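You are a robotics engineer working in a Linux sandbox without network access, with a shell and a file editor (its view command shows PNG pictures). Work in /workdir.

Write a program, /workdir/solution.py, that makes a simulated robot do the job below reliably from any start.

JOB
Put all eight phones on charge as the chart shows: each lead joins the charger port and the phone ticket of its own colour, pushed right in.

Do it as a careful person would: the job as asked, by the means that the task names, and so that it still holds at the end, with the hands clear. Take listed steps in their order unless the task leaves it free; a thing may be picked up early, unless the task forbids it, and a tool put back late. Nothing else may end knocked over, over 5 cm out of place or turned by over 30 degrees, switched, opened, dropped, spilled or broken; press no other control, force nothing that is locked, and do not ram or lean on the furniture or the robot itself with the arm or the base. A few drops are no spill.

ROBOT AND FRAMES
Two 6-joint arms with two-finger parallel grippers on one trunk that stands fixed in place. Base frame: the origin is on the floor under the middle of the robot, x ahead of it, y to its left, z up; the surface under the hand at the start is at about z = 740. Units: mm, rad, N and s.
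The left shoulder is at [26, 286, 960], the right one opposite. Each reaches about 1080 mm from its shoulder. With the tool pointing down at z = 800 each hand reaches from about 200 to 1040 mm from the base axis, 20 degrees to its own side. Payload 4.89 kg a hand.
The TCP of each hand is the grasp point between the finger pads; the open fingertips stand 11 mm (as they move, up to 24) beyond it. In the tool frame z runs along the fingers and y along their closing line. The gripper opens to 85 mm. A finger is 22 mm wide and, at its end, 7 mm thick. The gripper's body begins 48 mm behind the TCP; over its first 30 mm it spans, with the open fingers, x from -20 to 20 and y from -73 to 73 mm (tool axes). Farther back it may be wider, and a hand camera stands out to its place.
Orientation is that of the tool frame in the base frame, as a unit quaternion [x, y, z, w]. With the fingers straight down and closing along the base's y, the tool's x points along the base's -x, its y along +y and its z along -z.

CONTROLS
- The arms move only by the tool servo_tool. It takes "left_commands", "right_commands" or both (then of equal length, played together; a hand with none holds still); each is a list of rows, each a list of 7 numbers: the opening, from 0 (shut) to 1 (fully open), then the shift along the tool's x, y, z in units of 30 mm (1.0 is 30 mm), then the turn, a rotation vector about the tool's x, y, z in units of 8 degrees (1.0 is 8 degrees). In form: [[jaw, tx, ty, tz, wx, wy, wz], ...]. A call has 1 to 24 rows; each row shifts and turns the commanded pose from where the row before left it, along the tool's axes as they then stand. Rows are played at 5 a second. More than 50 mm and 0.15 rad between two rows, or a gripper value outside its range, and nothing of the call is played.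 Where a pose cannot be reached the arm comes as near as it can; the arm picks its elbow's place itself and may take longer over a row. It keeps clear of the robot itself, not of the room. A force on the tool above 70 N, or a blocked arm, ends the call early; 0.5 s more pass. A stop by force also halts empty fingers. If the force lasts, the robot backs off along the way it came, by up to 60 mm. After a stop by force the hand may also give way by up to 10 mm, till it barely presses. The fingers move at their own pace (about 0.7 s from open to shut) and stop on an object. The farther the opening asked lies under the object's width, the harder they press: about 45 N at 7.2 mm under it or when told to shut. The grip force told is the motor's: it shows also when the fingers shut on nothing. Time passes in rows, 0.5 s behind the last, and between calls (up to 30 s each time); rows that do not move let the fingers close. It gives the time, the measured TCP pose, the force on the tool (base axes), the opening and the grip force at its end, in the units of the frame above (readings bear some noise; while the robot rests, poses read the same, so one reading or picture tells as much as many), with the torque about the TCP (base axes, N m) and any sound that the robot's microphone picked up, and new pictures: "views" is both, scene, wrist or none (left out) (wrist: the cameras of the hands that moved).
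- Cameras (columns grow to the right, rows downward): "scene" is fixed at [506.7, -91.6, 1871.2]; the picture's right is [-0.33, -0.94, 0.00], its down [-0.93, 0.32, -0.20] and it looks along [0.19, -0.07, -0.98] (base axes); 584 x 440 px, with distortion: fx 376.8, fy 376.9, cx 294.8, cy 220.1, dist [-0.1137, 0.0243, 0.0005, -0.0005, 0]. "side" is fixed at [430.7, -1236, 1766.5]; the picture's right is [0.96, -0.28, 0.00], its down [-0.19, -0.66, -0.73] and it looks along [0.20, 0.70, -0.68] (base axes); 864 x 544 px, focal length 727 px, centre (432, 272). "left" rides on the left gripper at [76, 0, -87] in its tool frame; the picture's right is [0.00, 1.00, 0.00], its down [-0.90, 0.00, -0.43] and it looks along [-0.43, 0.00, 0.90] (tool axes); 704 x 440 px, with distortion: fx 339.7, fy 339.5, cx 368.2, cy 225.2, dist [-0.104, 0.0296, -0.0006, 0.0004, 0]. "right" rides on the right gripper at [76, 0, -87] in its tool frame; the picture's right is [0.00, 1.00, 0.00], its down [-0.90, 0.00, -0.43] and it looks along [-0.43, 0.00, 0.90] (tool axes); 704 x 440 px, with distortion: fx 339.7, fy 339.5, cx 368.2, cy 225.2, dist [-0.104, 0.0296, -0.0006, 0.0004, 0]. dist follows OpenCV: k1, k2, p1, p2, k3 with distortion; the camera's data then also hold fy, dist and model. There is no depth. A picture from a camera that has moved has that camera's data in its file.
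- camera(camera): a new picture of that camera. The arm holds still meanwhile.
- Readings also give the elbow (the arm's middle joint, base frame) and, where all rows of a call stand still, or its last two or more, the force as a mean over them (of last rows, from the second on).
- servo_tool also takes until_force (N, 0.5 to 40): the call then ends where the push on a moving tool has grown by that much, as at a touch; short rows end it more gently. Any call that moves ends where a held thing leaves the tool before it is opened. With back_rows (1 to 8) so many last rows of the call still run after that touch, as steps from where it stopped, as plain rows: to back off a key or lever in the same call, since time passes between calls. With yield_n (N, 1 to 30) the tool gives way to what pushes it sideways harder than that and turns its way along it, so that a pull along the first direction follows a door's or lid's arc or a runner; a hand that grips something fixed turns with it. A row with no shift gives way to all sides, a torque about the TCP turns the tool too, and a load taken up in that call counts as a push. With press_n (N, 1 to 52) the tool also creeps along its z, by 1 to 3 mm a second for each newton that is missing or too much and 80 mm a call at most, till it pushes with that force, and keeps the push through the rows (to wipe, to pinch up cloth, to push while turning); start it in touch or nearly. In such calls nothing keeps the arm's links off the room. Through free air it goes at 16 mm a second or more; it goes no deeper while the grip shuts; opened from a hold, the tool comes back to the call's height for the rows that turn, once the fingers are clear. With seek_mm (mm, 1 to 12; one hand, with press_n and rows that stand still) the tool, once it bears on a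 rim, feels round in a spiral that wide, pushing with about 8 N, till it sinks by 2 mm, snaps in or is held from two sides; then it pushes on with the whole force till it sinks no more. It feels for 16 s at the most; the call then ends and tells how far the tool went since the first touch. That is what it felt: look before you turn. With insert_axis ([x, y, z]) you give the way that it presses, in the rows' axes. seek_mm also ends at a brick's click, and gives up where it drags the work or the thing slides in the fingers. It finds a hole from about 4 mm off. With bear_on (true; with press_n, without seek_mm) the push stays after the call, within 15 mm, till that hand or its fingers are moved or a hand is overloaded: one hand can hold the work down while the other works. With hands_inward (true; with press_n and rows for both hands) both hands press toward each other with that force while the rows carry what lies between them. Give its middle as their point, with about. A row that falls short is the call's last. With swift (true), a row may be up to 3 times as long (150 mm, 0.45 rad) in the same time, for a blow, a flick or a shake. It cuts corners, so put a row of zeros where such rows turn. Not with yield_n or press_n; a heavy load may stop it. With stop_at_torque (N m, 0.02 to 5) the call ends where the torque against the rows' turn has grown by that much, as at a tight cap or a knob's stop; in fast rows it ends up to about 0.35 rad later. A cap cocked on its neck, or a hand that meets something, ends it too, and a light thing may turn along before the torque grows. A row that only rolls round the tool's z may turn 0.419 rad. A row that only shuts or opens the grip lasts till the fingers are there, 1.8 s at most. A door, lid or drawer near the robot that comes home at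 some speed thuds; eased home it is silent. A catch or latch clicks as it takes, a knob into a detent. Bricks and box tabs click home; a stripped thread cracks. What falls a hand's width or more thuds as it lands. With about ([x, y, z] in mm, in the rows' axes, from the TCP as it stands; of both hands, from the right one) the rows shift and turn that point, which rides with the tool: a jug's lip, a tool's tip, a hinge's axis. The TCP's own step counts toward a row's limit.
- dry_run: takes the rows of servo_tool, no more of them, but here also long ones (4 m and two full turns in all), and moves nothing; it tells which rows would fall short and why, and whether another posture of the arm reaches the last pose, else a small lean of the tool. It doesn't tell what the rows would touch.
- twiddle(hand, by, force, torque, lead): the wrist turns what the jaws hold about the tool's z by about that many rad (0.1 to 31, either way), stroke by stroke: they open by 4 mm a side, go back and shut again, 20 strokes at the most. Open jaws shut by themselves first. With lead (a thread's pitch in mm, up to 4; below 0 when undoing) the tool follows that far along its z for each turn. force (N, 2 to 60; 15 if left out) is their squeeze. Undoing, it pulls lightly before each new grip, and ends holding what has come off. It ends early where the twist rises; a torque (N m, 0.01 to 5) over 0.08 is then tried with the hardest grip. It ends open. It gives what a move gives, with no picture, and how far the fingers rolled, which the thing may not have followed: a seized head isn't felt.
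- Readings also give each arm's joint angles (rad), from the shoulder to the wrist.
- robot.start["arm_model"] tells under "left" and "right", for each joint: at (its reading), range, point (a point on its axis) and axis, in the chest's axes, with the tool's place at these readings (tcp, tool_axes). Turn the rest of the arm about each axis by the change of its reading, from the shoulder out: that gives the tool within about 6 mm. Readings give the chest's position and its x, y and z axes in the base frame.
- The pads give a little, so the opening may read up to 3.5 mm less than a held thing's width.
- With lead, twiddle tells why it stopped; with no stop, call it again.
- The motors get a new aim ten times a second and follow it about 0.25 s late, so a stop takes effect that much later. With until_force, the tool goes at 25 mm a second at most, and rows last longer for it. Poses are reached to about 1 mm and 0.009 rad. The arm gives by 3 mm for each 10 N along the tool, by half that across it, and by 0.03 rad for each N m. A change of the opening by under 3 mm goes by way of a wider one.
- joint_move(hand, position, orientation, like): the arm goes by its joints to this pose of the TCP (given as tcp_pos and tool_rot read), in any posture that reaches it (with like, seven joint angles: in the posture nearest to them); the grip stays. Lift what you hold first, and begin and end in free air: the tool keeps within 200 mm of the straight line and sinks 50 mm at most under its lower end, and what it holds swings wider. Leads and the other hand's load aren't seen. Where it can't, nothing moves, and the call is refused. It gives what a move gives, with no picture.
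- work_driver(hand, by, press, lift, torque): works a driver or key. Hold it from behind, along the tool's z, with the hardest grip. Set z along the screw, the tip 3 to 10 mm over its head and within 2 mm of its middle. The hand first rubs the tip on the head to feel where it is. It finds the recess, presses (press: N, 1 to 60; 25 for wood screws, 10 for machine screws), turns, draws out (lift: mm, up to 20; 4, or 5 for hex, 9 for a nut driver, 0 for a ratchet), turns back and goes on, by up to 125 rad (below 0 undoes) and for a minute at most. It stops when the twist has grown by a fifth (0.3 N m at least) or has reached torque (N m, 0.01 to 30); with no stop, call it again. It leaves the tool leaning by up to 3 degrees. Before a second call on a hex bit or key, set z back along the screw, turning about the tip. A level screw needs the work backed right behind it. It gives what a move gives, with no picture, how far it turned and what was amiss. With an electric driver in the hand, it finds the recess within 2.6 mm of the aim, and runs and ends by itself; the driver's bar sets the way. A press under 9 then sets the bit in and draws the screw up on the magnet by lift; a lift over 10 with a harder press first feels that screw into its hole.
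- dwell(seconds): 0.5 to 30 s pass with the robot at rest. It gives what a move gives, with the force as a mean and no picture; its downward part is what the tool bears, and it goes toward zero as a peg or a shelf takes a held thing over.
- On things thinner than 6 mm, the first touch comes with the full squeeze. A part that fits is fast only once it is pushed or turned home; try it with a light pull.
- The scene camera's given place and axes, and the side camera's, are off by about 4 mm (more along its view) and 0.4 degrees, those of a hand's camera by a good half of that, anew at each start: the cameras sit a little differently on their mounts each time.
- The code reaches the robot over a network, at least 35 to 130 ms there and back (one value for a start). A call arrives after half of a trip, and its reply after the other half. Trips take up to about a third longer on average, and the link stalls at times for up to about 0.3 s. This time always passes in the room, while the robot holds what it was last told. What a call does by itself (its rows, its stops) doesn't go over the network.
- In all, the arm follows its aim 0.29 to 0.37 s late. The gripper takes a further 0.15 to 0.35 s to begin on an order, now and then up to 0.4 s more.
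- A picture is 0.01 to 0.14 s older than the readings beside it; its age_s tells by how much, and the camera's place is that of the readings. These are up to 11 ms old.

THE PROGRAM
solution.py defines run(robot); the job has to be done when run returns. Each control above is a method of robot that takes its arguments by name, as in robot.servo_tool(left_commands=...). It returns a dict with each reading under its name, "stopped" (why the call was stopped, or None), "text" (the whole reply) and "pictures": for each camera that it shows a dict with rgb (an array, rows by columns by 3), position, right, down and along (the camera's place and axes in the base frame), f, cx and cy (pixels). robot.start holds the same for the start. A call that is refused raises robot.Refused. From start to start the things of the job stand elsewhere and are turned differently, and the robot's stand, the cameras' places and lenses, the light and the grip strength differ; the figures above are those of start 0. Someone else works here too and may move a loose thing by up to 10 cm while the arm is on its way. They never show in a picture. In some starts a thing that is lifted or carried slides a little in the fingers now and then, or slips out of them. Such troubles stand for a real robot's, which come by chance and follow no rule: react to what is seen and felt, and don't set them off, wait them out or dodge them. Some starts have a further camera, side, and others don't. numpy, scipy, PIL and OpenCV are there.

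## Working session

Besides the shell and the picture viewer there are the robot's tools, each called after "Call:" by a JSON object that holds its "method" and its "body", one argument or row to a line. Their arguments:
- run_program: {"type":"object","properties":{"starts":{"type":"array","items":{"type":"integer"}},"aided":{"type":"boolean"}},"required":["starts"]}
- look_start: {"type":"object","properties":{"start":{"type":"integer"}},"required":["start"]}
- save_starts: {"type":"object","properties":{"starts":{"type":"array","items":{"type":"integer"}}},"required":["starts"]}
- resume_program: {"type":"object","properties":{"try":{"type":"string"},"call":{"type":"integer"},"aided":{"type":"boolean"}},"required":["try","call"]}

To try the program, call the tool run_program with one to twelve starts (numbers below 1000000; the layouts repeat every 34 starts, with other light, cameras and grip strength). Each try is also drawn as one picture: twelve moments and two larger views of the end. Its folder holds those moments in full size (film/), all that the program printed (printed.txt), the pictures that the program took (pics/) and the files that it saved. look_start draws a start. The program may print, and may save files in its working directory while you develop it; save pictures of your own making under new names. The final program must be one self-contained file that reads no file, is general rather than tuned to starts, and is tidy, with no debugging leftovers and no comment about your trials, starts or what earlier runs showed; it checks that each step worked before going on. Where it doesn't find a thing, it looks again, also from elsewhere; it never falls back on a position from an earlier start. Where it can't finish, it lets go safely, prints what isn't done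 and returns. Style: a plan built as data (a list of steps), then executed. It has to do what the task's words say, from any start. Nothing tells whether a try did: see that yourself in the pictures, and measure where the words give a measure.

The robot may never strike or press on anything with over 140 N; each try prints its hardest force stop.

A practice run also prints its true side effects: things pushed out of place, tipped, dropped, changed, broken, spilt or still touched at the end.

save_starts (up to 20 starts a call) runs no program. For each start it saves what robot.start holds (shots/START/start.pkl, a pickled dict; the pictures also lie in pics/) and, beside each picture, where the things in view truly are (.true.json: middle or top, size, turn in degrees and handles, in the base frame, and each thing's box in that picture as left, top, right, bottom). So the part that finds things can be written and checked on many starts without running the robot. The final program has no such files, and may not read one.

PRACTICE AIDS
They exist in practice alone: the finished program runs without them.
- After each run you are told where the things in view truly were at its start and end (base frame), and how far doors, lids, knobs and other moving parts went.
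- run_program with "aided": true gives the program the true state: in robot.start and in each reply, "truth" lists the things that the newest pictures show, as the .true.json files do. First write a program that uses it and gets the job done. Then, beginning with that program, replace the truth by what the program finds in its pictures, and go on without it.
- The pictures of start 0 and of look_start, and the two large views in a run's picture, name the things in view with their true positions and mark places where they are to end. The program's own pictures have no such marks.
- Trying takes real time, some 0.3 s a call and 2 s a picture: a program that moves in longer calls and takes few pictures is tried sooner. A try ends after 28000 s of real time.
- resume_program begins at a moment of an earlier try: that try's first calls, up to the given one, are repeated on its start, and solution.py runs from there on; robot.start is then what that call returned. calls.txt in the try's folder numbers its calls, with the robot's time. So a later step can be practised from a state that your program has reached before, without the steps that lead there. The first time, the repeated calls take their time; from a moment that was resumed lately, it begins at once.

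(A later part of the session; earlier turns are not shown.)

```bash
cd /workdir && cat dev/p5_job.py | sed -n 430,860p
```

```text
    def reach_down(self, arm, pose, opening, slack=3.2, shut_to=0):
        """Lowers the open fingers to a pose and shuts them; gives the width of what they hold."""
        arm.opening = opening
        self.travel(arm, raised(pose, 14))
        arm.move(pose, step=3, until_force=5)
        log('down', arm.pose - pose, arm.read('contact_force'), bool(arm.reading['stopped']))  #D
        if arm.pose[2] - pose[2] > slack:
            raise Stuck("something is in the fingers' way")
        width = arm.grip(shut_to)
        log('width', width, arm.read('contact_force'))  #D
        return width

    def take_tilted(self, arm, kind, plug, pose, opening):
        """Presses a tilted plug flat on the table in a light grip, and grips it so; gives its new pose and the width."""
        self.reach_down(arm, pose, opening, shut_to=SHAPES[kind].width - 1.5)
        level = rolled(arm.pose, plug, -arm.pose[5])
        arm.move(level, turn=3, rest=0)
        arm.look()  #D
        log('unrolled', arm.read('grip_width'), arm.read('grip_force'), self.loc(arm.pose))  #D
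        arm.move(raised(level, -14), step=1.5, until_force=20)
        log('pressed', arm.read('grip_width'), arm.read('grip_force'), arm.read('contact_force'), self.loc(arm.pose))  #D
        return resting_poses(self.site, kind, plug)[0], arm.grip(0)

    def take(self, arm, colour, end, plug, views, least_lean=0, backs=(GRIP_BACK, GRIP_BACK + 2)):
        """Grips a plug where it lies."""
        kind, bold, plug = self.sockets[colour, end].kind, self.setbacks[colour] >= 3, arm.unwound(plug)
        pose, opening, crowd = self.plan_grip(arm, plug, kind, views, least_lean, backs)
        log('grip', arm.hand, self.loc(pose), opening, crowd)  #D
        if crowd > 120 and not bold:
            raise Stuck("other leads crowd the plug")
        lowest = placed(plug, solids(kind)[0])[:, 2].min() - self.site.table
        may_level = lowest < 1.5 and abs(plug[4]) < 10 and not on_edge(plug) and kind != "round"
        if may_level and abs(tilt_of(plug)) > 9:
            plug, width = self.take_tilted(arm, kind, plug, pose, opening)
        else:
            width = self.reach_down(arm, pose, opening)
            if may_level and 0.7 < width - SHAPES[kind].width < 2.4:
                arm.grip(opening)
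                plug, width = self.take_tilted(arm, kind, plug, raised(pose, 3.2), opening)
        log('taken', width, arm.read('contact_force'), self.loc(arm.pose))  #D
        if width < 2:
            raise Trouble("the fingers shut on nothing")
        if not -1.5 < width - upright_sides(kind, plug) < (3.9 if kind == "round" and (bold or crowd < 10) else 1.1):
            raise Stuck(f"the fingers shut to {width:.1f} mm")
        hand = arm.pose
        hold = Hold((plug[:3] - hand[:3]) @ attitude(*hand[3:]) * [1, 0, 1], hand[4] - plug[4])
        return Load(arm, hold, colour, end, np.r_[plug[:5], 90 * on_edge(plug)])

    def take_seated(self, colour, end):
        """Grips a plug in its socket."""
        socket = self.sockets[colour, end]
        home = self.home_of(socket)
        arm = self.arm_to_take(home, socket)
        hold = hold_at(self.lean_for(arm, socket), back=GRIP_BACK + 2)
        if self.reach_down(arm, hand_for(home, hold), SHAPES[socket.kind].width + 8) < 6:
            self.note_unseated(colour, end)
            raise Trouble("the plug has left its socket")
        return Load(arm, hold, colour, end, home)

    def meeting_poses(self, load, hold):
        """Poses for the giving and the taking hand, square to each other round the plug's axis."""
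        giver, taker = load.arm, self.partner(load.arm)
        if load.colour in self.loose():
            places = [(-150, y, FLIGHT_HEIGHT) for y in sorted(range(-300, 301, 50), key=abs)]
        else:
            anchor = self.sockets[load.colour, OTHER_END[load.end]].place[1]
            places = [(-110, anchor + giver.side * aside, 170) for aside in (40, 80, 120, 160, 0, -40, -80)]
        for place in places:
            plug = self.site.pose(*place)
            giving = rolled(hand_for(plug, load.hold), plug, -45 * giver.side)
            taking = rolled(hand_for(plug, hold), plug, 45 * giver.side)
            if giver.stretch(giving)[0] > 25 and taker.stretch(taking)[0] > 25:
                return giving, taking
        raise Trouble("the hands can't meet")

    def hand_over(self, load):
        """Passes a plug that stood on its edge to the other hand, which takes it by its narrow sides."""
        giver, taker, socket = load.arm, self.partner(load.arm), self.sockets[load.colour, load.end]
        width, hold = SHAPES[socket.kind].width, hold_at(self.lean_for(taker, socket), 4.0, GRIP_BACK + 2.5)
        giving, taking = self.meeting_poses(load, hold)
        giver.go(giving, step=35)
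        giver.go(giving, rest=2)
        giver.look()  #D
        if giver.read("grip_width") < SHAPES[socket.kind].thick - 2:
            raise Trouble("the plug slipped from the fingers")
        taker.opening = width + 14
        taker.go(backed(taking, 110), backed(taking, 22))
        taker.look()  #D
        arrived = taker.move(taking, step=4, until_force=6)
        log('meet', taker.pose - taking, arrived)  #D
        if not (arrived and abs(taker.grip(0) - width) < 1.5):
            log('width', taker.read('grip_width'))  #D
            self.withdraw(taker)
            raise Trouble("the other hand missed the plug")
        log('width', taker.read('grip_width'), taker.read('contact_force'))  #D
        self.withdraw(giver)
        return load._replace(arm=taker, hold=hold, lay=taker.unwound(load.lay))

    def withdraw(self, arm):
        """Takes a hand off the plug that the other one holds."""
        arm.grip(float(arm.read("grip_width")) + 10)
        arm.go(backed(arm.pose, 30), backed(arm.pose, 110), step=25)
        self.rest(arm)

    def check_hold(self, load):
        """Makes sure by feel and by sight that the plug sits in the fingers as it did, or a little farther back."""
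        arm, kind = load.arm, self.sockets[load.colour, load.end].kind
        if arm.read("grip_width") < SHAPES[kind].width - 2:
            raise Trouble("the plug slipped in the fingers")
        thought = plug_in_hand(arm.pose, load.hold)
        seen, agree = fit_plug([arm.look()], load.colour, kind, thought, (3, 1, 2, 1, 6, 1), (6.0, 4.0, 2.5, 1.5))
        log('hold', load.hold.offset, load.hold.lean, 'seen', (seen[:3] - thought[:3]) @ attitude(*thought[3:]), seen[3:] - thought[3:], agree)  #D
        if agree > 0.6 and (np.linalg.norm(seen[:3] - thought[:3]) > 6 or abs(seen[4] - thought[4]) > 9):
            raise Trouble("the plug slid in the fingers")
        ahead = np.clip((seen - thought)[:3] @ attitude(*thought[3:])[:, 0], -3, 0) if agree > 0.4 else 0
        return load._replace(hold=load.hold._replace(offset=load.hold.offset + ahead * attitude(0, -load.hold.lean)[:, 0]))

    def set_down(self, load, x, y, heading):
        """Lowers the held end till it rests, and lets it go."""
        height = 4 + 3 * on_edge(load.lay)
        self.carry(load, (x, y, height + 30, heading), (x, y, height + 12, heading))
        load.arm.move(self.held_at(load.hold, x, y, height + 0.5, heading), step=4, until_force=5)
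        self.expected[load.colour, load.end] = plug_in_hand(load.arm.pose, load.hold)[:3]
        self.let_go()

    def release(self, arm):
        """Opens the fingers a little. Over the table they then rise and open wide, lest the plug wedge between them.

        What is held in the air, away from all sockets, is brought down to the table first.
        """
        width = float(arm.read("grip_width"))
        if width > 1 and min(arm.pose[2] - self.site.table, self.site.room_round(arm.pose[:3])) > 65:
            x, y, _ = self.site.to_local(arm.pose[:3])
            spot = np.r_[self.site.to_base([np.clip(x, -170, -110), y, 0])[:2], arm.pose[2:4], 0, 0]
            log('LOWERING', self.loc(arm.pose))  #D
            arm.move(spot, raised(spot, self.site.table + FINGER_REACH + 6 - spot[2]), step=20, until_force=8)
        arm.grip(width + 8)
        wide = raised(arm.pose, 12)
        if arm.pose[2] < self.site.table + FINGER_REACH + 15 and self.site.room_round(placed(wide, gripper_hull(46))) > 3:
            arm.move(wide, rest=0)
            arm.grip(46)

    def let_go(self):
        """Frees the hands and lifts them clear."""
        for arm in self.arms:
            if arm.opening == 0:
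                self.release(arm)
            if self.site and arm.pose[2] < self.site.table + TRAVEL_HEIGHT - 20:
                arm.move(raised(arm.pose, self.site.table + TRAVEL_HEIGHT - arm.pose[2]), step=30)

    # ------------------------------------------------------------ carrying
    # A loose lead is lifted till it hangs free and is laid down stretched, so it neither twists nor sweeps others along.

    def lift(self, load):
        x, y, height, heading = self.where(load)
        loose = load.colour in self.loose()
        if height < (FLIGHT_HEIGHT if loose else 110) - 20:
            self.carry(load, (x, y, FLIGHT_HEIGHT if loose else 110, heading), step=45 if loose else 35, rest=0)
        if loose:
            self.map.leads[load.colour][:] = 0
            self.stuck -= set(product(self.loose(), ENDS))

    def land(self, load, spot, goal, heading=0.0):
        """Sets the hanging plug down at a spot, and brings the held one part of the way to a goal."""
        over = spot - attitude(heading)[:2, :2] @ np.multiply(HANG, [1, self.sides.get(load.colour, 1.0)])
        self.carry(load, (*over, FLIGHT_HEIGHT, heading), step=45, rest=5)
        self.carry(load, (*over, TOUCH_HEIGHT, heading), (*(0.3 * over + 0.7 * goal), 205, heading))
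        self.expected[load.colour, OTHER_END[load.end]] = self.site.to_base([*spot, 4 - PORT_HEIGHT])

    def crest(self, load, heading):
        """The top of the way between a socket and the table, for a plug that lies with that heading and is fast at its other end."""
        return -110, self.sockets[load.colour, OTHER_END[load.end]].place[1] + np.clip(heading, -70, 70), 180, 0.3 * heading

    def lay_down(self, load):
        """Lays the held lead in a clear place."""
        self.lift(load)
        if load.colour in self.loose():
            x, y, heading = self.clear_strip(load)
            way = heading - SPRING * self.sides.get(load.colour, 1.0)
            self.land(load, [x, y] - STRETCH * attitude(way)[:2, 0], np.array([x, y]), way)
        else:
            x, y, heading = self.clear_spot(load)
            way = [self.crest(load, heading)] if self.where(load)[0] > -60 else []
            self.carry(load, *way, (x, y, 110, heading), rest=0)
        self.set_down(load, x, y, heading)

    def fly_to_port(self, load):
        """Brings a loose lead's USB plug before its port, leaving the other plug lying in the open behind it."""
        port = port_y(load.colour)
        self.carry(load, (-125, port, FLIGHT_HEIGHT), step=45)
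        view = load.arm.look()
        self.map.update([view])
        blockers = self.blockers(load.colour, least=450)
        if blockers and self.setbacks[load.colour] < 2:
            raise Trouble(f"the {min(blockers)} lead lies where its loop will be")
        spots, costs, added = self.landing_spots(load.colour)
        spot = spots[sum(added.values(), costs).argmin()]
        self.landings[load.colour].append(spot)
        beside = port + self.way_down(view, load.colour)
        log('landing', spot, sum(added.values(), costs).min(), 'side', self.sides.get(load.colour), 'aside', beside - port)  #D
        self.land(load, spot, np.array([-26, port]))
        load = self.check_hold(load)
        self.carry(load, (-26, beside, 75), (-21, beside, PORT_HEIGHT), rest=0)
        return load

    def swing_to_socket(self, load):
        """Brings the free end of a lead before its socket in a high arch."""
        socket = self.sockets[load.colour, load.end]
        x, y, z = socket.place + [-SHAPES[socket.kind].tip, 0, PORT_HEIGHT]
        self.carry(load, self.crest(load, self.where(load)[3]), (x - 30, y, 130))
        load = self.check_hold(load)
        self.carry(load, (x - 12, y, z + 12), rest=0)
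        return load

    # ------------------------------------------------------------ pushing

    def gap(self, load):
        """How far the held plug still has to go."""
        return self.sockets[load.colour, load.end].place[0] - self.where(load)[0]

    def slide(self, load, distance, **options):
        """Moves the held plug along the way in."""
        return load.arm.move(load.arm.pose + distance * np.r_[self.site.axes[:, 0], 0, 0, 0], **options)

    def push(self, load, force, beyond):
        """Pushes with up to that force; tells whether the plug snapped home."""
        since = len(self.sounds)
        self.slide(load, self.gap(load) + beyond, step=1.5, until_force=force)
        log('push', self.gap(load), load.arm.read('contact_force'), self.sounds[since:], bool(load.arm.reading['stopped']))  #D
        return self.heard("snap", since)

    def enter(self, load, aside, up):
        """Lines the tip up in short steps and moves it gently into the socket; tells whether it went in."""
        socket = self.sockets[load.colour, load.end]
        x, y, z = socket.place + [-SHAPES[socket.kind].tip, aside, PORT_HEIGHT + up]
        for before in (7.0, 4.0, 3.0, 2.5):
            self.carry(load, (x - before, y, z), step=12)
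            log('ready', (aside, up), self.where(load) - (x - before, y, z, 0))  #D
            if before < 7 and np.abs(self.where(load)[1:3] - [y, z]).max() < 0.5:
                break
        if (aside, up) == (0, 0): load.arm.look()  #D
        load.arm.move(self.held_at(load.hold, x + 7.0, y, z), step=1.3, until_force=10)
        log('enter', self.where(load) - (x, y, z, 0), load.arm.read('contact_force'), bool(load.arm.reading['stopped']))  #D
        return self.where(load)[0] > x + 2.7

    def push_in(self, load):
        """Feels for the hole and pushes the plug till it snaps home.

        A plug that is part of the way into a phone is left there: drawing it back would draw the phone along.
        """
        plug, since = (load.colour, load.end), len(self.sounds)
        if any(self.enter(load, *offset) for offset in SEARCH):
            if self.heard("snap", since) or self.push(load, 20, 6.0):
                return self.note_seated(*plug)
            if load.end == "phone":
                self.note_seated(*plug)
                self.silent.add(plug)
                raise Trouble("the plug didn't click")
        self.slide(load, self.gap(load) - SHAPES[self.sockets[plug].kind].tip - 8, step=4)
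        self.missed.add(plug)
        raise Trouble("the plug didn't go in")

    def deliver(self, load):
        """Takes the held plug into its socket, or else lays it down again."""
        try:
            self.lift(load)
            if on_edge(load.lay):
                load = self.hand_over(load)
            self.push_in(self.fly_to_port(load) if load.colour in self.loose() else self.swing_to_socket(load))
        except Trouble as trouble:
            log('FAILED', trouble)  #D
            if load.arm.read("grip_width") > 1 and (load.colour, load.end) not in self.seated:
                self.lay_down(load)
            raise trouble

    # ------------------------------------------------------------ the steps that move a lead

    def move_plug(self, colour, end, plug, views):
        """Takes a plug with whichever arm gets at it best, and lays it in a clear place."""
        arm = self.arm_to_take(plug * [1, 1, 1, 1, 1, 0], self.sockets[colour, end])
        self.lay_down(self.take(arm, colour, end, plug, views))

    def plug_in(self, colour, end):
        """Finds a plug and takes it into its socket. If no arm can do that from where it lies, it is laid elsewhere first."""
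        socket = self.sockets[colour, end]
        for _ in range(4):
            plug, views = self.find(colour, end)
            arm = self.arm_to_take(plug, socket)
            if self.awkwardness(arm, plug, socket) >= 60:
                self.move_plug(colour, end, plug, views)
            elif on_edge(plug):
                return self.deliver(self.take(arm, colour, end, plug, views, backs=[FRONT_GRIP]))
            else:
                return self.deliver(self.take(arm, colour, end, plug, views, self.lean_for(arm, socket)))
        raise Stuck("no arm gets the plug to its socket")

    def set_aside(self, colour, end):
        self.move_plug(colour, end, *self.find(colour, end))
        self.moves[colour] += 1

    def part_cables(self, colour):
        """Opens the fingers just over a USB plug, to brush aside any cable that is trapped behind it."""
        socket = self.sockets[colour, "charger"]
        arm = self.arm_to_take(self.home_of(socket), socket)
        pose = hand_for(self.home_of(socket), hold_at(0, -SHAPES["usb"].thick / 2 - 1.5, FINGER_WIDTH / 2 + 2))
        arm.opening = 1.0
        self.travel(arm, raised(pose, 24))
        arm.move(pose, step=3, until_force=5)
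        log('part', arm.pose - pose, arm.read('contact_force'))  #D
        arm.look()  #D
        arm.grip(SHAPES["usb"].width + 12)
        arm.look()  #D

    def press_home(self, colour, end):
        """Takes a new grip on a plug that may not be right in, and pushes."""
        self.presses[colour, end] += 1
        if end == "charger":
            self.part_cables(colour)
        if self.push(self.take_seated(colour, end), 28, 11.0):
            self.silent.discard((colour, end))
        if (colour, end) in self.silent:
            raise Trouble("the plug didn't click")

    def land_again(self, colour):
        """Draws the USB plug out and brings it in anew, so that the phone plug comes to lie elsewhere."""
        self.stuck.discard((colour, "phone"))
        load = self.take_seated(colour, "charger")
        if load.arm.read("grip_width") > SHAPES["usb"].width + 1:
            raise Trouble("a cable is caught between the fingers")
        if not self.slide(load, -SHAPES["usb"].tip - 8, step=3, until_force=35):
            raise Trouble("the plug didn't come out")
        self.note_unseated(colour, "charger")
        x, y, _ = self.site.to_local(self.expected[colour, "phone"])
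        self.carry(load, (-30, port_y(colour), 110), (min(x - HANG[0], -60), y, 250), rest=0)
        self.deliver(load)

    def free_lead(self, colour):
        """Takes a loose lead by its cable and lays it in the open."""
        self.stuck.discard((colour, "charger"))
        self.sighted.pop((colour, "charger"), None)
        near = self.expected.get((colour, "charger"), self.site.to_base([-165, port_y(colour), 0]))
        x, y, _ = self.site.to_local(near)
        views = [self.look_from(min(x - 50, -90) + ahead, y + aside, 250) for ahead, aside in ((-50, 0), (30, 65), (30, -65))]
        arm, pose, opening = self.plan_pinch(views, colour, near)
        if not 0.8 < self.reach_down(arm, pose, opening, 4.0) < 14:
            raise Trouble("the fingers missed the cable")
        self.lay_down(Load(arm, hold_at(0, depth=2, back=40), colour, "charger", pose))

    def park(self):
        for arm in list(self.arms):
            self.rest(arm)


# ---------------------------------------------------------------- the plan

Step = namedtuple("Step", "action arguments", defaults=[()])
MOST_ROUNDS = 40
MOST_SETBACKS = 8
MOST_PRESSES = 2


def plan_looking(job):
    """The steps that bring the knowledge of the table up to date."""
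    if not job.sockets:
        return [Step(Job.locate_charger), Step(Job.measure_sockets), Step(Job.survey_leads)]
    plan = [Step(Job.measure_phone, (colour,)) for colour, end in sorted(job.missed) if end == "phone"]
    if job.heard("pop") or job.doubtful or not job.unfinished():
        plan.append(Step(Job.inspect_plugs))
    return plan + [Step(Job.survey_leads)] * bool(job.loose())


def plan_work(job):
    """The steps that remain, up to the first that lays a loose lead elsewhere. Begun leads come first."""
    hopeful = [colour for colour in COLOURS if job.setbacks[colour] < MOST_SETBACKS]
    plan = [Step(Job.press_home, plug) for plug in sorted(job.doubtful | job.silent) if job.presses[plug] < MOST_PRESSES]
    begun = tuple((colour, False) for colour in job.unfinished() if colour in hopeful and colour not in job.loose())
    for index, (colour, aside) in enumerate(begun + job.order([colour for colour in job.loose() if colour in hopeful])):
        if index == 0 and colour in job.loose() and (colour, "charger") in job.stuck:
            return plan + [Step(Job.free_lead, (colour,))]
        if aside:
            return plan + [Step(Job.set_aside, (colour, "charger"))]
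        if (colour, "charger") in job.seated and (colour, "phone") in job.stuck:
            plan.append(Step(Job.land_again, (colour,)))
        plan += [Step(Job.plug_in, (colour, end)) for end in ENDS if (colour, end) not in job.seated]
    return plan


def execute(job, plan):
    """Runs the steps up to the first that fails, freeing the hands after each; tells whether all worked."""
    for action, arguments in plan:
        log('==', action.__name__, *arguments)  #D
        try:
            try:
                action(job, *arguments)
            finally:
                job.let_go()
        except (Trouble, job.robot.Refused) as trouble:
            log('TROUBLE', trouble)  #D
            print(f"{' '.join((action.__name__, *arguments))}: {trouble}")
            job.setbacks.update(arguments[:1])
            if isinstance(trouble, Stuck) and arguments not in job.seated:
                job.stuck.add(arguments)
            return False
    return True


def run(robot):
    robot = Spy(robot)  #D
    job = Job(robot)
    for _ in range(MOST_ROUNDS):
        if execute(job, plan_looking(job)):
            plan = plan_work(job)
            if not plan:
                break
            execute(job, plan)
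    if job.seated: job.look_from(-60, 0, 330)  #D
    execute(job, [Step(Job.park)])
    undone = {"Not plugged in": set(product(COLOURS, ENDS)) - job.seated, "Not surely right in": job.doubtful | job.silent}
    lines = [f"{what}: " + ", ".join(f"{colour} at the {end}" for colour, end in sorted(plugs))
             for what, plugs in undone.items() if plugs]
    print("\n".join(lines) or "All eight phones are on charge.")
```

```bash
cd /workdir && cat dev/p1_base.py
```

```text
"""Puts eight phones on charge: each lead goes from the charger port to the phone of its colour.

Units are mm, degrees and N. A hand's pose is (x, y, z, heading, lean, roll): the fingers point
down, the camera rides behind them, and a held plug points along the heading.
"""
from collections import Counter, namedtuple
from functools import cache
from itertools import cycle, product

import cv2
import numpy as np
from scipy.optimize import least_squares
from scipy.spatial.transform import Rotation

HANDS = ("left", "right")
COLOURS = ("red", "orange", "yellow", "green", "blue", "purple", "pink", "white")  # ports, from the left
HUES = {"red": (348, 374), "orange": (14, 43), "yellow": (43, 80), "green": (90, 175),
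        "blue": (195, 248), "purple": (248, 294), "pink": (294, 348)}

# The charger and the rack, from the middle of the row of ports; x is the way in.
PORT_PITCH = 45.0
PORT_HEIGHT = 30.0
FRONT_LABEL = (28.0, 22.0)
TOP_LABEL = (28.0, 25.0)
TOP_LABEL_AT = (15.45, 20.1)
CHARGER_BOX = np.array([[0.0, -187.0, -30.0], [55.0, 187.0, 20.0]])
RACK_BOX = np.array([[79.0, -316.0, 28.0], [250.0, 316.0, 52.0]])
TABLE_FRONT = -283.0
TABLE_SIDE = 640.0
PHONE_FACE = 80.0
SOCKET_HEIGHT = {"flat": 40.3, "round": 43.3}
TICKETS = {"flat": ((93.0, 111.0), 45.0), "round": ((144.0, 152.0), 51.0)}    # x range and z, by the phone's socket
TICKET_WIDTH = 33
SOCKET_SIZE = {"usb": (13.2, 5.7), "flat": (9.6, 3.6), "round": (4.6, 4.6)}

# A plug's body (length, width, thickness, corner radius) and the length of its metal tip.
Shape = namedtuple("Shape", "length width thick corner tip")
SHAPES = {"usb": Shape(22.0, 16.0, 8.0, 2.0, 9.0), "flat": Shape(20.0, 12.0, 6.5, 2.5, 7.0),
          "round": Shape(22.0, 9.0, 9.0, 2.5, 14.0)}
SLEEVE = (10.0, 2.9, 2.1)   # length and radii of the sleeve between body and cable
CABLE_RADIUS = 1.8

FINGER_REACH = 23.7     # fingertips beyond the TCP when nearly shut
FINGER_WIDTH = 22.0
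FINGER_THICK = 7.0
FULL_OPENING = 85.0
CAMERA_AT = (-75.7, 0.0, 87.4)      # from the TCP, with x along the heading and z up
FINGER_ROW = 255        # the fingers hide nothing above this row of a hand's picture
GRIP_BACK = 17.5        # the fingers' middle behind a plug's front face
TRAVEL_HEIGHT = 135.0   # of the TCP over the table; the fingers then clear all leads and phones

# A lead that is held by one plug.
FLIGHT_HEIGHT = 400.0   # of that plug, for the other to hang clear of everything
TOUCH_HEIGHT = 290.0    # of that plug, for the other to rest on the table
HANG = (-80.0, 14.0)    # the hanging plug is this far ahead, and this far to the side that the lead bends to
CURL = 45.0             # a landed plug turns this far to that side
STRETCH = 243.0         # with its plugs this far apart a lead lies still and flat
SPRING = 30.0           # the plug that was held then turns this far to the side that the lead bends to
LAID = np.array([[40, 10], [0, 0], [-30, -20], [-70, -75], [-115, -130], [-160, -80], [-200, -15], [-230, 15]])  # its course
LOOP_ROOM = (160.0, 85.0)   # a finished lead's loop needs this much before the charger and beside its sockets
UP = np.array([0.0, 0.0, 1.0])


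class Trouble(Exception):
    """A step didn't work this time."""


class Stuck(Trouble):
    """A plug can't be taken where it lies."""


# ---------------------------------------------------------------- geometry

def attitude(heading, lean=0.0, roll=0.0):
    """Axes of a thing that points along the heading with its nose raised by lean."""
    return Rotation.from_euler("ZYX", [heading, -lean, roll], degrees=True).as_matrix()


def tool_axes(pose):
    return attitude(*pose[3:6]) * [-1.0, 1.0, -1.0]


def angles_of(axes):
    heading, dip, roll = Rotation.from_matrix(axes).as_euler("ZYX", degrees=True)
    return np.array([heading, -dip, roll])


def wrap(angle):
    return (angle + 180.0) % 360.0 - 180.0


def unit(vectors):
    return vectors / np.maximum(np.linalg.norm(vectors, axis=-1, keepdims=True), 1e-9)


def sample(image, pixels):
    """The image's values at an array of (column, row) places; zero outside it."""
    flat = pixels.reshape(-1, pixels.shape[-2], 2).astype(np.float32)
    values = cv2.remap(image, flat[..., 0], flat[..., 1], cv2.INTER_LINEAR)
    return values.reshape(pixels.shape[:-1] + image.shape[2:])


def ramp(values, low, high):
    return np.clip((values - low) / (high - low), 0.0, 1.0)


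def disc(diameter):
    return cv2.getStructuringElement(cv2.MORPH_ELLIPSE, (diameter, diameter))


# ---------------------------------------------------------------- pictures

class View:
    """A picture with the camera that took it, and the site if that has been measured."""

    def __init__(self, picture, mount=None, site=None):
        self.rgb = np.asarray(picture["rgb"], np.float32)
        self.size = np.array(self.rgb.shape[1::-1])
        self.focal = np.array([picture["f"], picture.get("fy", picture["f"])])
        self.centre = np.array([picture["cx"], picture["cy"]])
        self.dist = np.array(picture.get("dist", np.zeros(5)), float)
        self.told_place = np.array(picture["position"], float)
        told = np.array([picture["right"], picture["down"], picture["along"]], float).T
        self.told_axes = Rotation.from_matrix(told).as_matrix()
        self.remount(np.zeros(6) if mount is None else mount)
        self.maps = {}
        self.on_table = self.table_mask(site) if site else np.ones(self.rgb.shape[:2], np.float32)
        self.plug_span = int(np.clip(26 * self.focal[0] / (self.place[2] - site.table), 15, 45)) if site else 45
        self.grey = self.table_colour()

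    def remount(self, mount):
        """Corrects the told pose by a shift (mm) and a turn (0.01 rad) in the camera's axes."""
        self.place = self.told_place + self.told_axes @ mount[:3]
        self.axes = self.told_axes @ Rotation.from_rotvec(mount[3:] / 100).as_matrix()
        return self

    def project(self, points):
        local = (np.asarray(points, float) - self.place) @ self.axes
        depth = np.maximum(local[..., 2], 1.0)
        x, y = local[..., 0] / depth, local[..., 1] / depth
        k1, k2, p1, p2, k3 = self.dist
        r = np.minimum(x * x + y * y, 4.0)
        scale = 1 + r * (k1 + r * (k2 + r * k3))
        bent = np.stack([x * scale + 2 * p1 * x * y + p2 * (r + 2 * x * x),
                         y * scale + p1 * (r + 2 * y * y) + 2 * p2 * x * y], -1)
        return bent * self.focal + self.centre

    def inside(self, pixels, margin=3):
        return ((pixels > margin) & (pixels < self.size - 1 - margin)).all(-1)

    def table_mask(self, site):
        """1 for the pixels that look toward the table, and 0 for those that look past its front or its sides."""
        columns, rows = np.meshgrid(*(np.arange(1.5, count, 4) for count in self.size))
        lens = np.r_[np.c_[np.diag(self.focal), self.centre], [UP]]
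        rays = cv2.undistortPoints(np.dstack([columns, rows]).reshape(-1, 1, 2), lens, self.dist)[:, 0]
        rays = np.c_[rays, np.ones(len(rays))] @ self.axes.T
        x, y, _ = site.to_local(self.place + rays * (site.table - self.place[2]) / np.minimum(rays[:, 2:], -1e-3)).T
        inside = ramp(np.minimum(x - TABLE_FRONT, TABLE_SIDE - np.abs(y)), -4, 4)
        return cv2.resize(inside.reshape(rows.shape).astype(np.float32), self.rgb.shape[1::-1])

    def table_colour(self):
        """The colour of the grey table, which fills most of the brighter part of a picture."""
        part = np.s_[:int(0.62 * self.size[1]):4, ::4]
        pixels = self.rgb[part].reshape(-1, 3)
        top = pixels.max(1)
        plain = pixels[(top - pixels.min(1) < 0.22 * top) & (self.on_table[part].ravel() > 0.99)]
        if len(plain) < 100:
            plain = pixels
        level = plain.sum(1)
        return np.median(plain[level >= 0.7 * np.percentile(level, 85)], 0)

    def tones(self):
        """Hue, chroma, saturation and lightness, with the table as a neutral grey of lightness 1."""
        if "tones" not in self.maps:
            light, grey = (-np.log(1 - values / 262) for values in (cv2.GaussianBlur(self.rgb, (0, 0), 0.6), self.grey))
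            even = ((1 - np.exp(-light * grey.mean() / grey)) / (1 - np.exp(-grey.mean()))).astype(np.float32)
            top, bottom = even.max(2), even.min(2)
            hue = cv2.cvtColor(even, cv2.COLOR_RGB2HSV)[..., 0]
            self.maps["tones"] = hue, top - bottom, (top - bottom) / (top + 0.12), even.mean(2)
        return self.maps["tones"]

    def hue_match(self, colour):
        low, high = HUES[colour]
        return ramp((high - low) / 2 - np.abs(wrap(self.tones()[0] - (low + high) / 2)), -3, 3)

    def whiteness(self):
        """White is a spot, no wider than a plug, that is brighter than the table, or a thin line between its own shadows."""
        _, _, saturation, level = self.tones()
        light = -np.log(1 - np.minimum(level * float(self.grey.mean()) / 262, 0.98))
        filled = cv2.morphologyEx(light, cv2.MORPH_CLOSE, disc(11))
        usual = cv2.medianBlur(np.clip(60 * filled, 1, 255).astype(np.uint8), 71) / 60
        floor = cv2.blur(cv2.morphologyEx(light, cv2.MORPH_OPEN, disc(self.plug_span)), (self.plug_span // 3,) * 2)
        bright = ramp(light / np.maximum(floor, usual), 1.16, 1.38) * ramp(saturation, 0.16, 0.09)
        ridge = cv2.morphologyEx(light, cv2.MORPH_TOPHAT, disc(9)) / (light + 0.05)
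        thin = ramp(ridge, 0.09, 0.17) * ramp(light / usual, 0.85, 1.0) * ramp(cv2.dilate(saturation, disc(9)), 0.13, 0.07)
        return np.maximum(bright, thin) * ramp(level, 0.45, 0.65) * self.on_table

    def likeness(self, colour):
        """How much each pixel looks like that colour, from 0 to 1."""
        if colour not in self.maps:
            full = 0.18 if colour == "pink" else 0.34
            like = self.whiteness() if colour == "white" else self.hue_match(colour) * ramp(self.tones()[2], 0.3 * full, full)
            self.maps[colour] = like.astype(np.float32)
        return self.maps[colour]

    def signal(self, colour):
        """An image that falls steeply at the outline of a thing of that colour."""
        if (colour, "signal") not in self.maps:
            _, chroma, saturation, level = self.tones()
            if colour == "white":
                signal = 0.8 * np.sqrt(np.maximum(level - chroma, 0.0)) * ramp(saturation, 0.4, 0.15)
            else:
                gain = 1.5 if colour == "pink" else 1.0
                signal = gain * self.hue_match(colour) * np.maximum(np.sqrt(chroma * saturation) - 0.03, 0.0)
            self.maps[colour, "signal"] = signal.astype(np.float32)
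        return self.maps[colour, "signal"]


def level_grid(x_range, y_range, z, step):
    """Points of a level rectangle, with x down the rows and y along the columns."""
    x, y = np.meshgrid(np.arange(*x_range, step), np.arange(*y_range, step), indexing="ij")
    return np.stack([x, y, np.full_like(x, z, dtype=float)], -1)


def image_normals(view, points, outward, along):
    """Pixels of edge points, and the edges' outward normals in the picture."""
    pixels = view.project(points)
    tangent = unit(view.project(points + 0.1 * along) - pixels)
    normals = tangent[:, ::-1] * [-1, 1]
    side = ((view.project(points + 0.1 * outward) - pixels) * normals).sum(1)
    return pixels, normals * np.sign(side)[:, None]


def peak(values, places):
    """Place and height of each row's highest value, between the samples."""
    best = np.clip(values.argmax(1), 1, len(places) - 2)
    before, at, after = (values[np.arange(len(best)), best + shift] for shift in (-1, 0, 1))
    shift = np.clip(0.5 * (before - after) / np.minimum(before - 2 * at + after, -1e-6), -1, 1)
    return places[best] + shift * (places[1] - places[0]), at


def falling_edges(image, pixels, normals, reach):
    """How far along each normal the image falls most steeply, and by how much a pixel."""
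    steps = np.arange(-reach - 1, reach + 1.01, 0.25)
    profile = sample(image, pixels[:, None] + steps[:, None] * normals[:, None])
    return peak(profile[:, :-4] - profile[:, 4:], steps[2:-2])


# ---------------------------------------------------------------- the charger

class Site:
    """The charger's frame."""

    def __init__(self, x, y, z, heading):
        self.origin = np.array([x, y, z], float)
        self.heading = float(heading)
        self.axes = attitude(heading)
        self.table = z - PORT_HEIGHT
        self.boxes = {"charger": CHARGER_BOX, "rack": RACK_BOX}     # and each plug that is in its socket

    def to_base(self, local):
        return np.asarray(local, float) @ self.axes.T + self.origin

    def to_local(self, points):
        return (np.asarray(points, float) - self.origin) @ self.axes

    def local_pose(self, pose):
        return np.r_[self.to_local(pose[:3]), pose[3] - self.heading, 0.0, 0.0]

    def pose(self, x, y, height, heading=0.0, lean=0.0):
        """A hand's pose at a height over the table."""
        return np.r_[self.to_base([x, y, height - PORT_HEIGHT]), self.heading + heading, lean, 0.0]

    def room_round(self, points):
        """The least distance of the points from the charger, the rack and the plugs in them."""
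        local = self.to_local(points)
        return min(np.linalg.norm(np.maximum(np.maximum(low - local, local - high), 0), axis=-1).min()
                   for low, high in self.boxes.values())

    def hides(self, eye, points):
        """Which points those things cover for that eye."""
        start = self.to_local(eye)
        way = self.to_local(points) - start
        way = np.where(np.abs(way) < 1e-6, 1e-6, way)
        hidden = False
        for box in self.boxes.values():
            low, high = (box[0] - start) / way, (box[1] - start) / way
            enter, leave = np.minimum(low, high).max(-1), np.maximum(low, high).min(-1)
            hidden = hidden | (enter < leave) & (enter < 1) & (leave > 0)
        return hidden


def port_y(colour):
    return (3.5 - COLOURS.index(colour)) * PORT_PITCH


def spot_charger(views, table):
    """The rough place of the row of coloured labels on the charger's top, or None."""
    step = 3.0
    grid = level_grid((450, 1100), (-750, 550), table + PORT_HEIGHT + TOP_LABEL_AT[1], step)
    pixels = [view.project(grid) for view in views]
    patches = {}
    for colour in HUES:
        seen = [cv2.blur(sample(view.likeness(colour), at), (7, 7)) for view, at in zip(views, pixels)]
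        patches[colour] = 0.7 * np.max(seen, 0) + 0.3 * np.mean(seen, 0)
    best, site = 3.5, None
    for heading in np.arange(-20, 20.1, 1.0):
        axes = attitude(heading)
        score = 0
        for colour, patch in patches.items():
            dx, dy, _ = axes @ [TOP_LABEL_AT[0], port_y(colour), 0] / step
            score = score + cv2.warpAffine(patch, np.float32([[1, 0, -dy], [0, 1, -dx]]), patch.shape[::-1])
        cell = np.unravel_index(score.argmax(), score.shape)
        if score[cell] > best:
            best, site = score[cell], Site(*grid[cell][:2], table + PORT_HEIGHT, heading)
    return site


def rectangle_edges(width, height, corner, step):
    """Rows of (a, b, outward a, outward b) along the straight parts of a rectangle."""
    rows = []
    for sign in (-1, 1):
        for a in np.linspace(corner - width / 2, width / 2 - corner, int((width - 2 * corner) / step) + 1):
            rows.append((a, sign * height / 2, 0, sign))
        for b in np.linspace(corner - height / 2, height / 2 - corner, int((height - 2 * corner) / step) + 1):
            rows.append((sign * width / 2, b, sign, 0))
    return np.array(rows, float)


def label_edges():
    """Points, outward normals and tangents of the edges of the charger's labels."""
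    parts = []
    for size, second, (x, z) in ((FRONT_LABEL, UP, (0, 0)), (TOP_LABEL, np.eye(3)[0], TOP_LABEL_AT)):
        edges = rectangle_edges(*size, 4.0, 4.0)
        plane = np.array([[0.0, 1.0, 0.0], second])
        for colour in COLOURS:
            parts.append([edges[:, :2] @ plane + [x, port_y(colour), z], edges[:, 2:] @ plane, edges[:, :1:-1] @ plane])
    return [np.vstack(part) for part in zip(*parts)]


def fit_charger(views, site):
    """Fits the charger and the hand cameras' mounts to the labels' edges.

    views maps each hand to its pictures. Gives the site, the mounts and the share of edges that agree.
    """
    points, outward, along = label_edges()
    hands = list(views)
    pairs = [(4 + 6 * index, view, view.rgb.sum(2)) for index, hand in enumerate(hands) for view in views[hand]]
    guess = np.r_[site.origin, site.heading, np.zeros(6 * len(hands))]
    height = site.origin[2]
    for reach in (14, 10, 6, 3, 2, 1.5):
        site = Site(*guess[:4])
        found = []
        for at, view, light in pairs:
            pixels, normals = image_normals(view.remount(guess[at:at + 6]), site.to_base(points),
                                            outward @ site.axes.T, along @ site.axes.T)
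            offset, fall = falling_edges(light, pixels, normals, reach)
            good = (fall > 20) & (np.abs(offset) < reach) & view.inside(pixels, reach + 2)
            found.append((good, (pixels + offset[:, None] * normals)[good], normals[good]))

        def misfit(x):
            placed = Site(*x[:4]).to_base(points)
            gaps = [((view.remount(x[at:at + 6]).project(placed[good]) - target) * normals).sum(1)
                    for (at, view, _), (good, target, normals) in zip(pairs, found)]
            return np.concatenate(gaps + [[3.0 * (x[2] - height)], x[4:] * np.tile([.2, .2, .2, .8, .8, .8], len(hands))])

        guess = least_squares(misfit, guess, loss="cauchy", f_scale=reach / 4, max_nfev=12).x
    agree = np.mean(np.abs(misfit(guess)) < 0.6)
    return Site(*guess[:4]), {hand: guess[4 + 6 * i:10 + 6 * i] for i, hand in enumerate(hands)}, agree
```

```bash
cd /workdir && cat dev/p4_arm.py dev/tools.py dev/x_debug.py
```

```text
# ---------------------------------------------------------------- the arms

Hold = namedtuple("Hold", "offset lean")    # a plug's front face from the TCP, and the hand's lean against it


def hand_for(plug, hold):
    """The hand's pose that brings a held plug to that pose."""
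    angles = np.array([plug[3], plug[4] + hold.lean, 0.0])
    return np.r_[plug[:3] - attitude(*angles) @ hold.offset, angles]


def plug_in_hand(hand, hold):
    return np.r_[placed(hand, hold.offset), hand[3], hand[4] - hold.lean, hand[5]]


def hold_at(lean, depth=3.0, back=GRIP_BACK):
    """The hold with the fingertips that deep beyond the plug's axis."""
    return Hold(attitude(0, -lean) @ [back, 0, 0] - (FINGER_REACH - depth) * UP, lean)


def lean_against(plug, least):
    """How far the hand leans against a plug: it stays upright over one whose nose is down."""
    return float(np.clip(-plug[4], least, 18))


def raised(pose, height):
    return np.asarray(pose, float) + np.r_[height * UP, 0, 0, 0]


def rolled(pose, plug, angle):
    """A pose, turned by that angle round a plug's axis."""
    turn = Rotation.from_rotvec(angle * attitude(*plug[3:5])[:, 0], degrees=True).as_matrix()
    heading, lean, roll = angles_of(turn @ attitude(*pose[3:]))
    return np.r_[plug[:3] + turn @ (pose[:3] - plug[:3]), pose[3] + wrap(heading - pose[3]), lean, roll]


def backed(pose, distance):
    """A hand's pose, drawn back along its fingers."""
    return np.r_[placed(pose, distance * UP), pose[3:]]


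def steps_between(start, end, step, turn):
    way = end - start
    count = int(np.ceil(max(np.linalg.norm(way[:3]) / step, np.linalg.norm(way[3:]) / turn, 1e-6)))
    return [start + way * (index + 1) / count for index in range(count)]


def gripper_hull(opening):
    """Points on the outside of the gripper and its camera, in the hand's axes."""
    gap = opening / 2
    heights, half_widths, half_lengths = zip((0, gap + 7, 11), (30, gap + 9, 11), (37, gap + 15, 13), (45, gap + 28, 19),
                                             (52, gap + 32, 20), (92, 66, 20), (110, 66, 38))
    points = [[x * np.interp(z, heights, half_lengths), y * np.interp(z, heights, half_widths), z - FINGER_REACH]
              for z in range(0, 111, 5) for x in (-1, 0, 1) for y in (-1, -0.5, 0, 0.5, 1)]
    return np.array(points + [[x, y, 70.0] for x in (-95, -60) for y in (-25, 0, 25)])


class Arm:
    """One arm, moved through lists of poses."""

    def __init__(self, robot, hand, sounds):
        self.robot, self.hand, self.sounds = robot, hand, sounds
        self.reading = robot.start
        self.opening = FULL_OPENING
        self.mount = self.site = None   # how the camera sits and where the table is, once they are measured
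        self.side = 1.0 if hand == "left" else -1.0
        model = robot.start["arm_model"][hand]
        joints = np.array(model["point"], float)
        self.shoulder = joints[0] + robot.start["chest position"]
        self.span = np.linalg.norm(joints[3] - joints[0]) + np.linalg.norm(joints[4] - joints[3])
        self.offset = np.linalg.norm(joints[5] - joints[4])
        along = np.array(model["tool_axes"][2], float)
        self.tool_length = (model["tcp"] - joints[5]) @ along
        self.wrist = np.linalg.norm(np.cross(joints[6] - joints[5], along))
        self.roll_limit = np.degrees(model["range"][6][1])
        self.rest = np.r_[self.shoulder + [400, self.side * 200, 70], 0, 0, 0]

    def read(self, name):
        return np.array(self.reading[f"{self.hand}_{name}"], float)

    @property
    def pose(self):
        angles = angles_of(Rotation.from_quat(self.read("tool_rot")).as_matrix() * [-1.0, 1.0, -1.0])
        joints = self.read("joint angles")
        wound = self.side * np.degrees(joints[6] - joints[0])
        angles[0] = wound + wrap(angles[0] - wound)
        return np.r_[self.read("tcp_pos"), angles]

    def stretch(self, pose):
        """How many mm the arm has to spare at that pose, and the bearing of its plane."""
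        along = tool_axes(pose)[:, 2]
        wrist = pose[:3] - self.tool_length * along - self.shoulder
        bearing = np.arctan2(wrist[1], wrist[0]) + self.side * np.arcsin(min(1, self.offset / np.hypot(*wrist[:2])))
        normal = np.array([-np.sin(bearing), np.cos(bearing), 0.0])
        link = wrist - self.wrist * unit(np.cross(along, normal))
        return self.span - np.linalg.norm(link - normal * (link @ normal)), np.degrees(bearing)

    def reaches(self, pose):
        return self.stretch(pose)[0] > 12

    def nearest(self, pose):
        """The pose, drawn toward the shoulder and turned as far as is needed to reach it."""
        pose = np.array(pose, float)
        while not self.reaches(pose):
            pose[:2] += 2 * unit(self.shoulder[:2] - pose[:2])
        bearing = self.stretch(pose)[1]
        pose[3] = bearing + np.clip(pose[3] - bearing, 9 - self.roll_limit, self.roll_limit - 9)
        return pose

    def attains(self, pose):
        return np.allclose(self.nearest(pose), pose)

    def unwound(self, pose):
        """The same pose, with its heading counted the way that the wrist turns to it."""
        bearing = self.stretch(pose)[1]
        return np.r_[pose[:3], bearing + wrap(pose[3] - bearing), pose[4:]]

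    def note(self, reply):
        if reply.get("heard"):
            self.sounds.append(str(reply["heard"]))
        return reply

    def play(self, rows, **options):
        """Plays rows of shifts and turns with the present opening; tells whether they ran to the end."""
        rows = [[float(self.opening / FULL_OPENING)] + [float(value) for value in row] for row in rows]
        for first in range(0, len(rows), 24):
            self.reading = self.note(self.robot.servo_tool(**{f"{self.hand}_commands": rows[first:first + 24]}, **options))
            if self.reading["stopped"]:
                return False
        return True

    def move(self, *poses, step=45.0, turn=8.2, rest=1, **options):
        """Goes through the poses, in lines as straight as its reach allows; tells whether nothing stopped it."""
        way, rows = [self.pose], []
        for pose in poses:
            for between in steps_between(way[-1], self.nearest(pose), step, turn):
                way += steps_between(way[-1], self.nearest(between), 49.0, 8.4)
        for start, end in zip(way, way[1:]):
            axes = tool_axes(start)
            twist = Rotation.from_matrix(axes.T @ tool_axes(end)).as_rotvec(degrees=True)
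            rows.append(np.r_[axes.T @ (end - start)[:3] / 30, twist / 8])
        return self.play(rows + [np.zeros(6)] * rest, **options)

    def go(self, *poses, **options):
        """Like move, but it has to arrive."""
        if not self.move(*poses, **options):
            raise Trouble(f"the {self.hand} hand was {self.reading['stopped'][:120]}")
        if np.linalg.norm(self.pose[:3] - self.nearest(poses[-1])[:3]) > 12:
            raise Trouble(f"the {self.hand} hand didn't arrive")

    def travel(self, pose, level):
        """Goes to a pose, keeping above that level on the way."""
        start = self.pose
        way = [raised(start, level - start[2])] if start[2] < level - 5 else []
        way += [raised(pose, level - pose[2])] if pose[2] < level - 5 else []
        self.go(*way, pose)

    def grip(self, opening):
        """Opens or shuts the fingers; gives the opening that they reach."""
        self.opening = opening
        self.play([np.zeros(6)])
        return float(self.read("grip_width"))

    def look(self):
        """A picture, placed by the hand's own pose."""
        picture = self.note(self.robot.camera(camera=self.hand))["pictures"][self.hand]
        return View(dict(picture, position=placed(self.pose, CAMERA_AT)), self.mount, self.site)
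import json,glob,pickle,cv2,numpy as np
def pic(f):
    d=json.load(open(f[:-4]+'.json')); d['rgb']=cv2.imread(f)[...,::-1].copy(); return d
def pics(run,h): return [f for f in sorted(glob.glob(f'{run}/pics/*_{h}.png'),key=lambda f:int(f.split('/')[-1].split('_')[0])) if '/000_' not in f]
def lib(*parts):
    import types,sys
    m=types.ModuleType('lib'); src=''.join(open(f).read() for f in sorted(glob.glob('/workdir/dev/p[0-9]_*.py')))
    open('/workdir/tmp/lib_all.py','w').write(src); sys.path.insert(0,'/workdir/tmp'); import lib_all; lib_all.log=lambda *a: print('   ',*a) if os.environ.get('V') else None; return lib_all
KIND=dict(red='round',orange='flat',yellow='flat',green='round',blue='flat',purple='round',pink='flat',white='flat')
def truth(s):
    T={}
    for f in glob.glob(f'/workdir/shots/{s}/pics/*.true.json'):
        for t in json.load(open(f))['things']: T[t['name']]=t
    return T
def draw(L,im,v,kind,pose,sc=1,col=(0,255,255),off=(0,0)):
    p,n=L.outline(v,kind,pose)
    for u in (v.project(L.placed(pose,p))-off+.5)*sc-.5: cv2.circle(im,tuple(np.round(u).astype(int)),0 if sc<3 else 1,col,-1)
import re,os
class Run:
    def __init__(s,d,L):
        s.d=d=d if '/' in d else '/workdir/runs/'+d; s.L=L; s.log=pickle.load(open(d+'/log.pkl','rb'))
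        fs=[f for f in sorted(glob.glob(d+'/pics/*.png'),key=lambda f:int(f.split('/')[-1].split('_')[0])) if '/000_' not in f]
        s.files=dict(zip([e['n'] for e in s.log if e['call']=='camera'],fs)); s.lines=open(d+'/log.txt').read().split('\n')
        l=[l for l in s.lines if ' site ' in l]
        if l:
            l=l[-1]; m=re.search(r'site \[(.*?)\] (\S+)',l); s.site=L.Site(*map(float,m[1].split()),float(m[2]))
            s.mounts={h:np.array(re.search(h+r':(\S+)',l)[1].split(','),float) for h in('left','right')}
    def hand(s,n): return s.files[n].split('_')[-1][:-4]
    def view(s,n): return s.L.View(dict(pic(s.files[n]),position=s.L.placed(s.tool(n),s.L.CAMERA_AT)),s.mounts.get(s.hand(n)),*([s.site] if hasattr(s.L.View,"table_mask") else []))
    def before(s,n,k=1): return [m for m in s.files if m<n][-k]
    def tool(s,n):
        h=s.hand(n)
        from scipy.spatial.transform import Rotation
        e=[e for e in s.log[:n] if h+'_tcp_pos' in e][-1]
        return np.r_[e[h+'_tcp_pos'],s.L.angles_of(Rotation.from_quat(e[h+'_tool_rot']).as_matrix()*[-1,1,-1])]
def nums(t): return np.array(t.split(),float)


import time, pickle, traceback
_spy = None; LIMIT = 99999
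class Spy:
    def __init__(s, robot):
        global _spy
        _spy = s
        s._r = robot; s.start = robot.start; s.Refused = robot.Refused; s.log = []; s.n = 0; s.t0 = time.time(); s.t = 0; s.lines = []; s.pic = 0
    def __getattr__(s, name):
        def call(**k):
            if s.n >= LIMIT: raise KeyError("limit")
            r = getattr(s._r, name)(**k); s.n += 1
            e = {a: b for a, b in r.items() if a not in ('text', 'pictures')}
            e['call'] = name; e['real'] = time.time() - s.t0; e['args'] = k; e['n'] = s.n
            s.t = r.get('time', s.t)
            if name == 'camera': s.pic = s.n
            s.log.append(e)
            if r.get('heard') and r['heard'] != 'snap': log('HEARD', r['heard'])
            return r
        return call
def _fmt(a):
    if isinstance(a, (float, np.floating)): return '%.2f' % a
    if isinstance(a, np.ndarray): return '[' + ' '.join('%.1f' % v for v in a.ravel()) + ']'
    if isinstance(a, dict): return ' '.join(k + ':' + ','.join('%.3f' % x for x in v) for k, v in a.items())
    return str(a)
def log(*a):
    s = _spy
    line = '%4d p%-4d %4.0fs %4.0fr ' % (s.n, s.pic, s.t, time.time() - s.t0) + ' '.join(map(_fmt, a))
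    s.lines.append(line)
_run = run
def run(robot):
    try:
        _run(robot)
    except Exception:
        log(traceback.format_exc()); print(traceback.format_exc()[-600:])
    finally:
        open('log.txt', 'w').write('\n'.join(_spy.lines) + '\n')
        pickle.dump(_spy.log, open('log.pkl', 'wb'))
        print('troubles', sum('TROUBLE' in l for l in _spy.lines), 'real %.0f cpu %.0f' % (time.time() - _spy.t0, time.process_time()))
```

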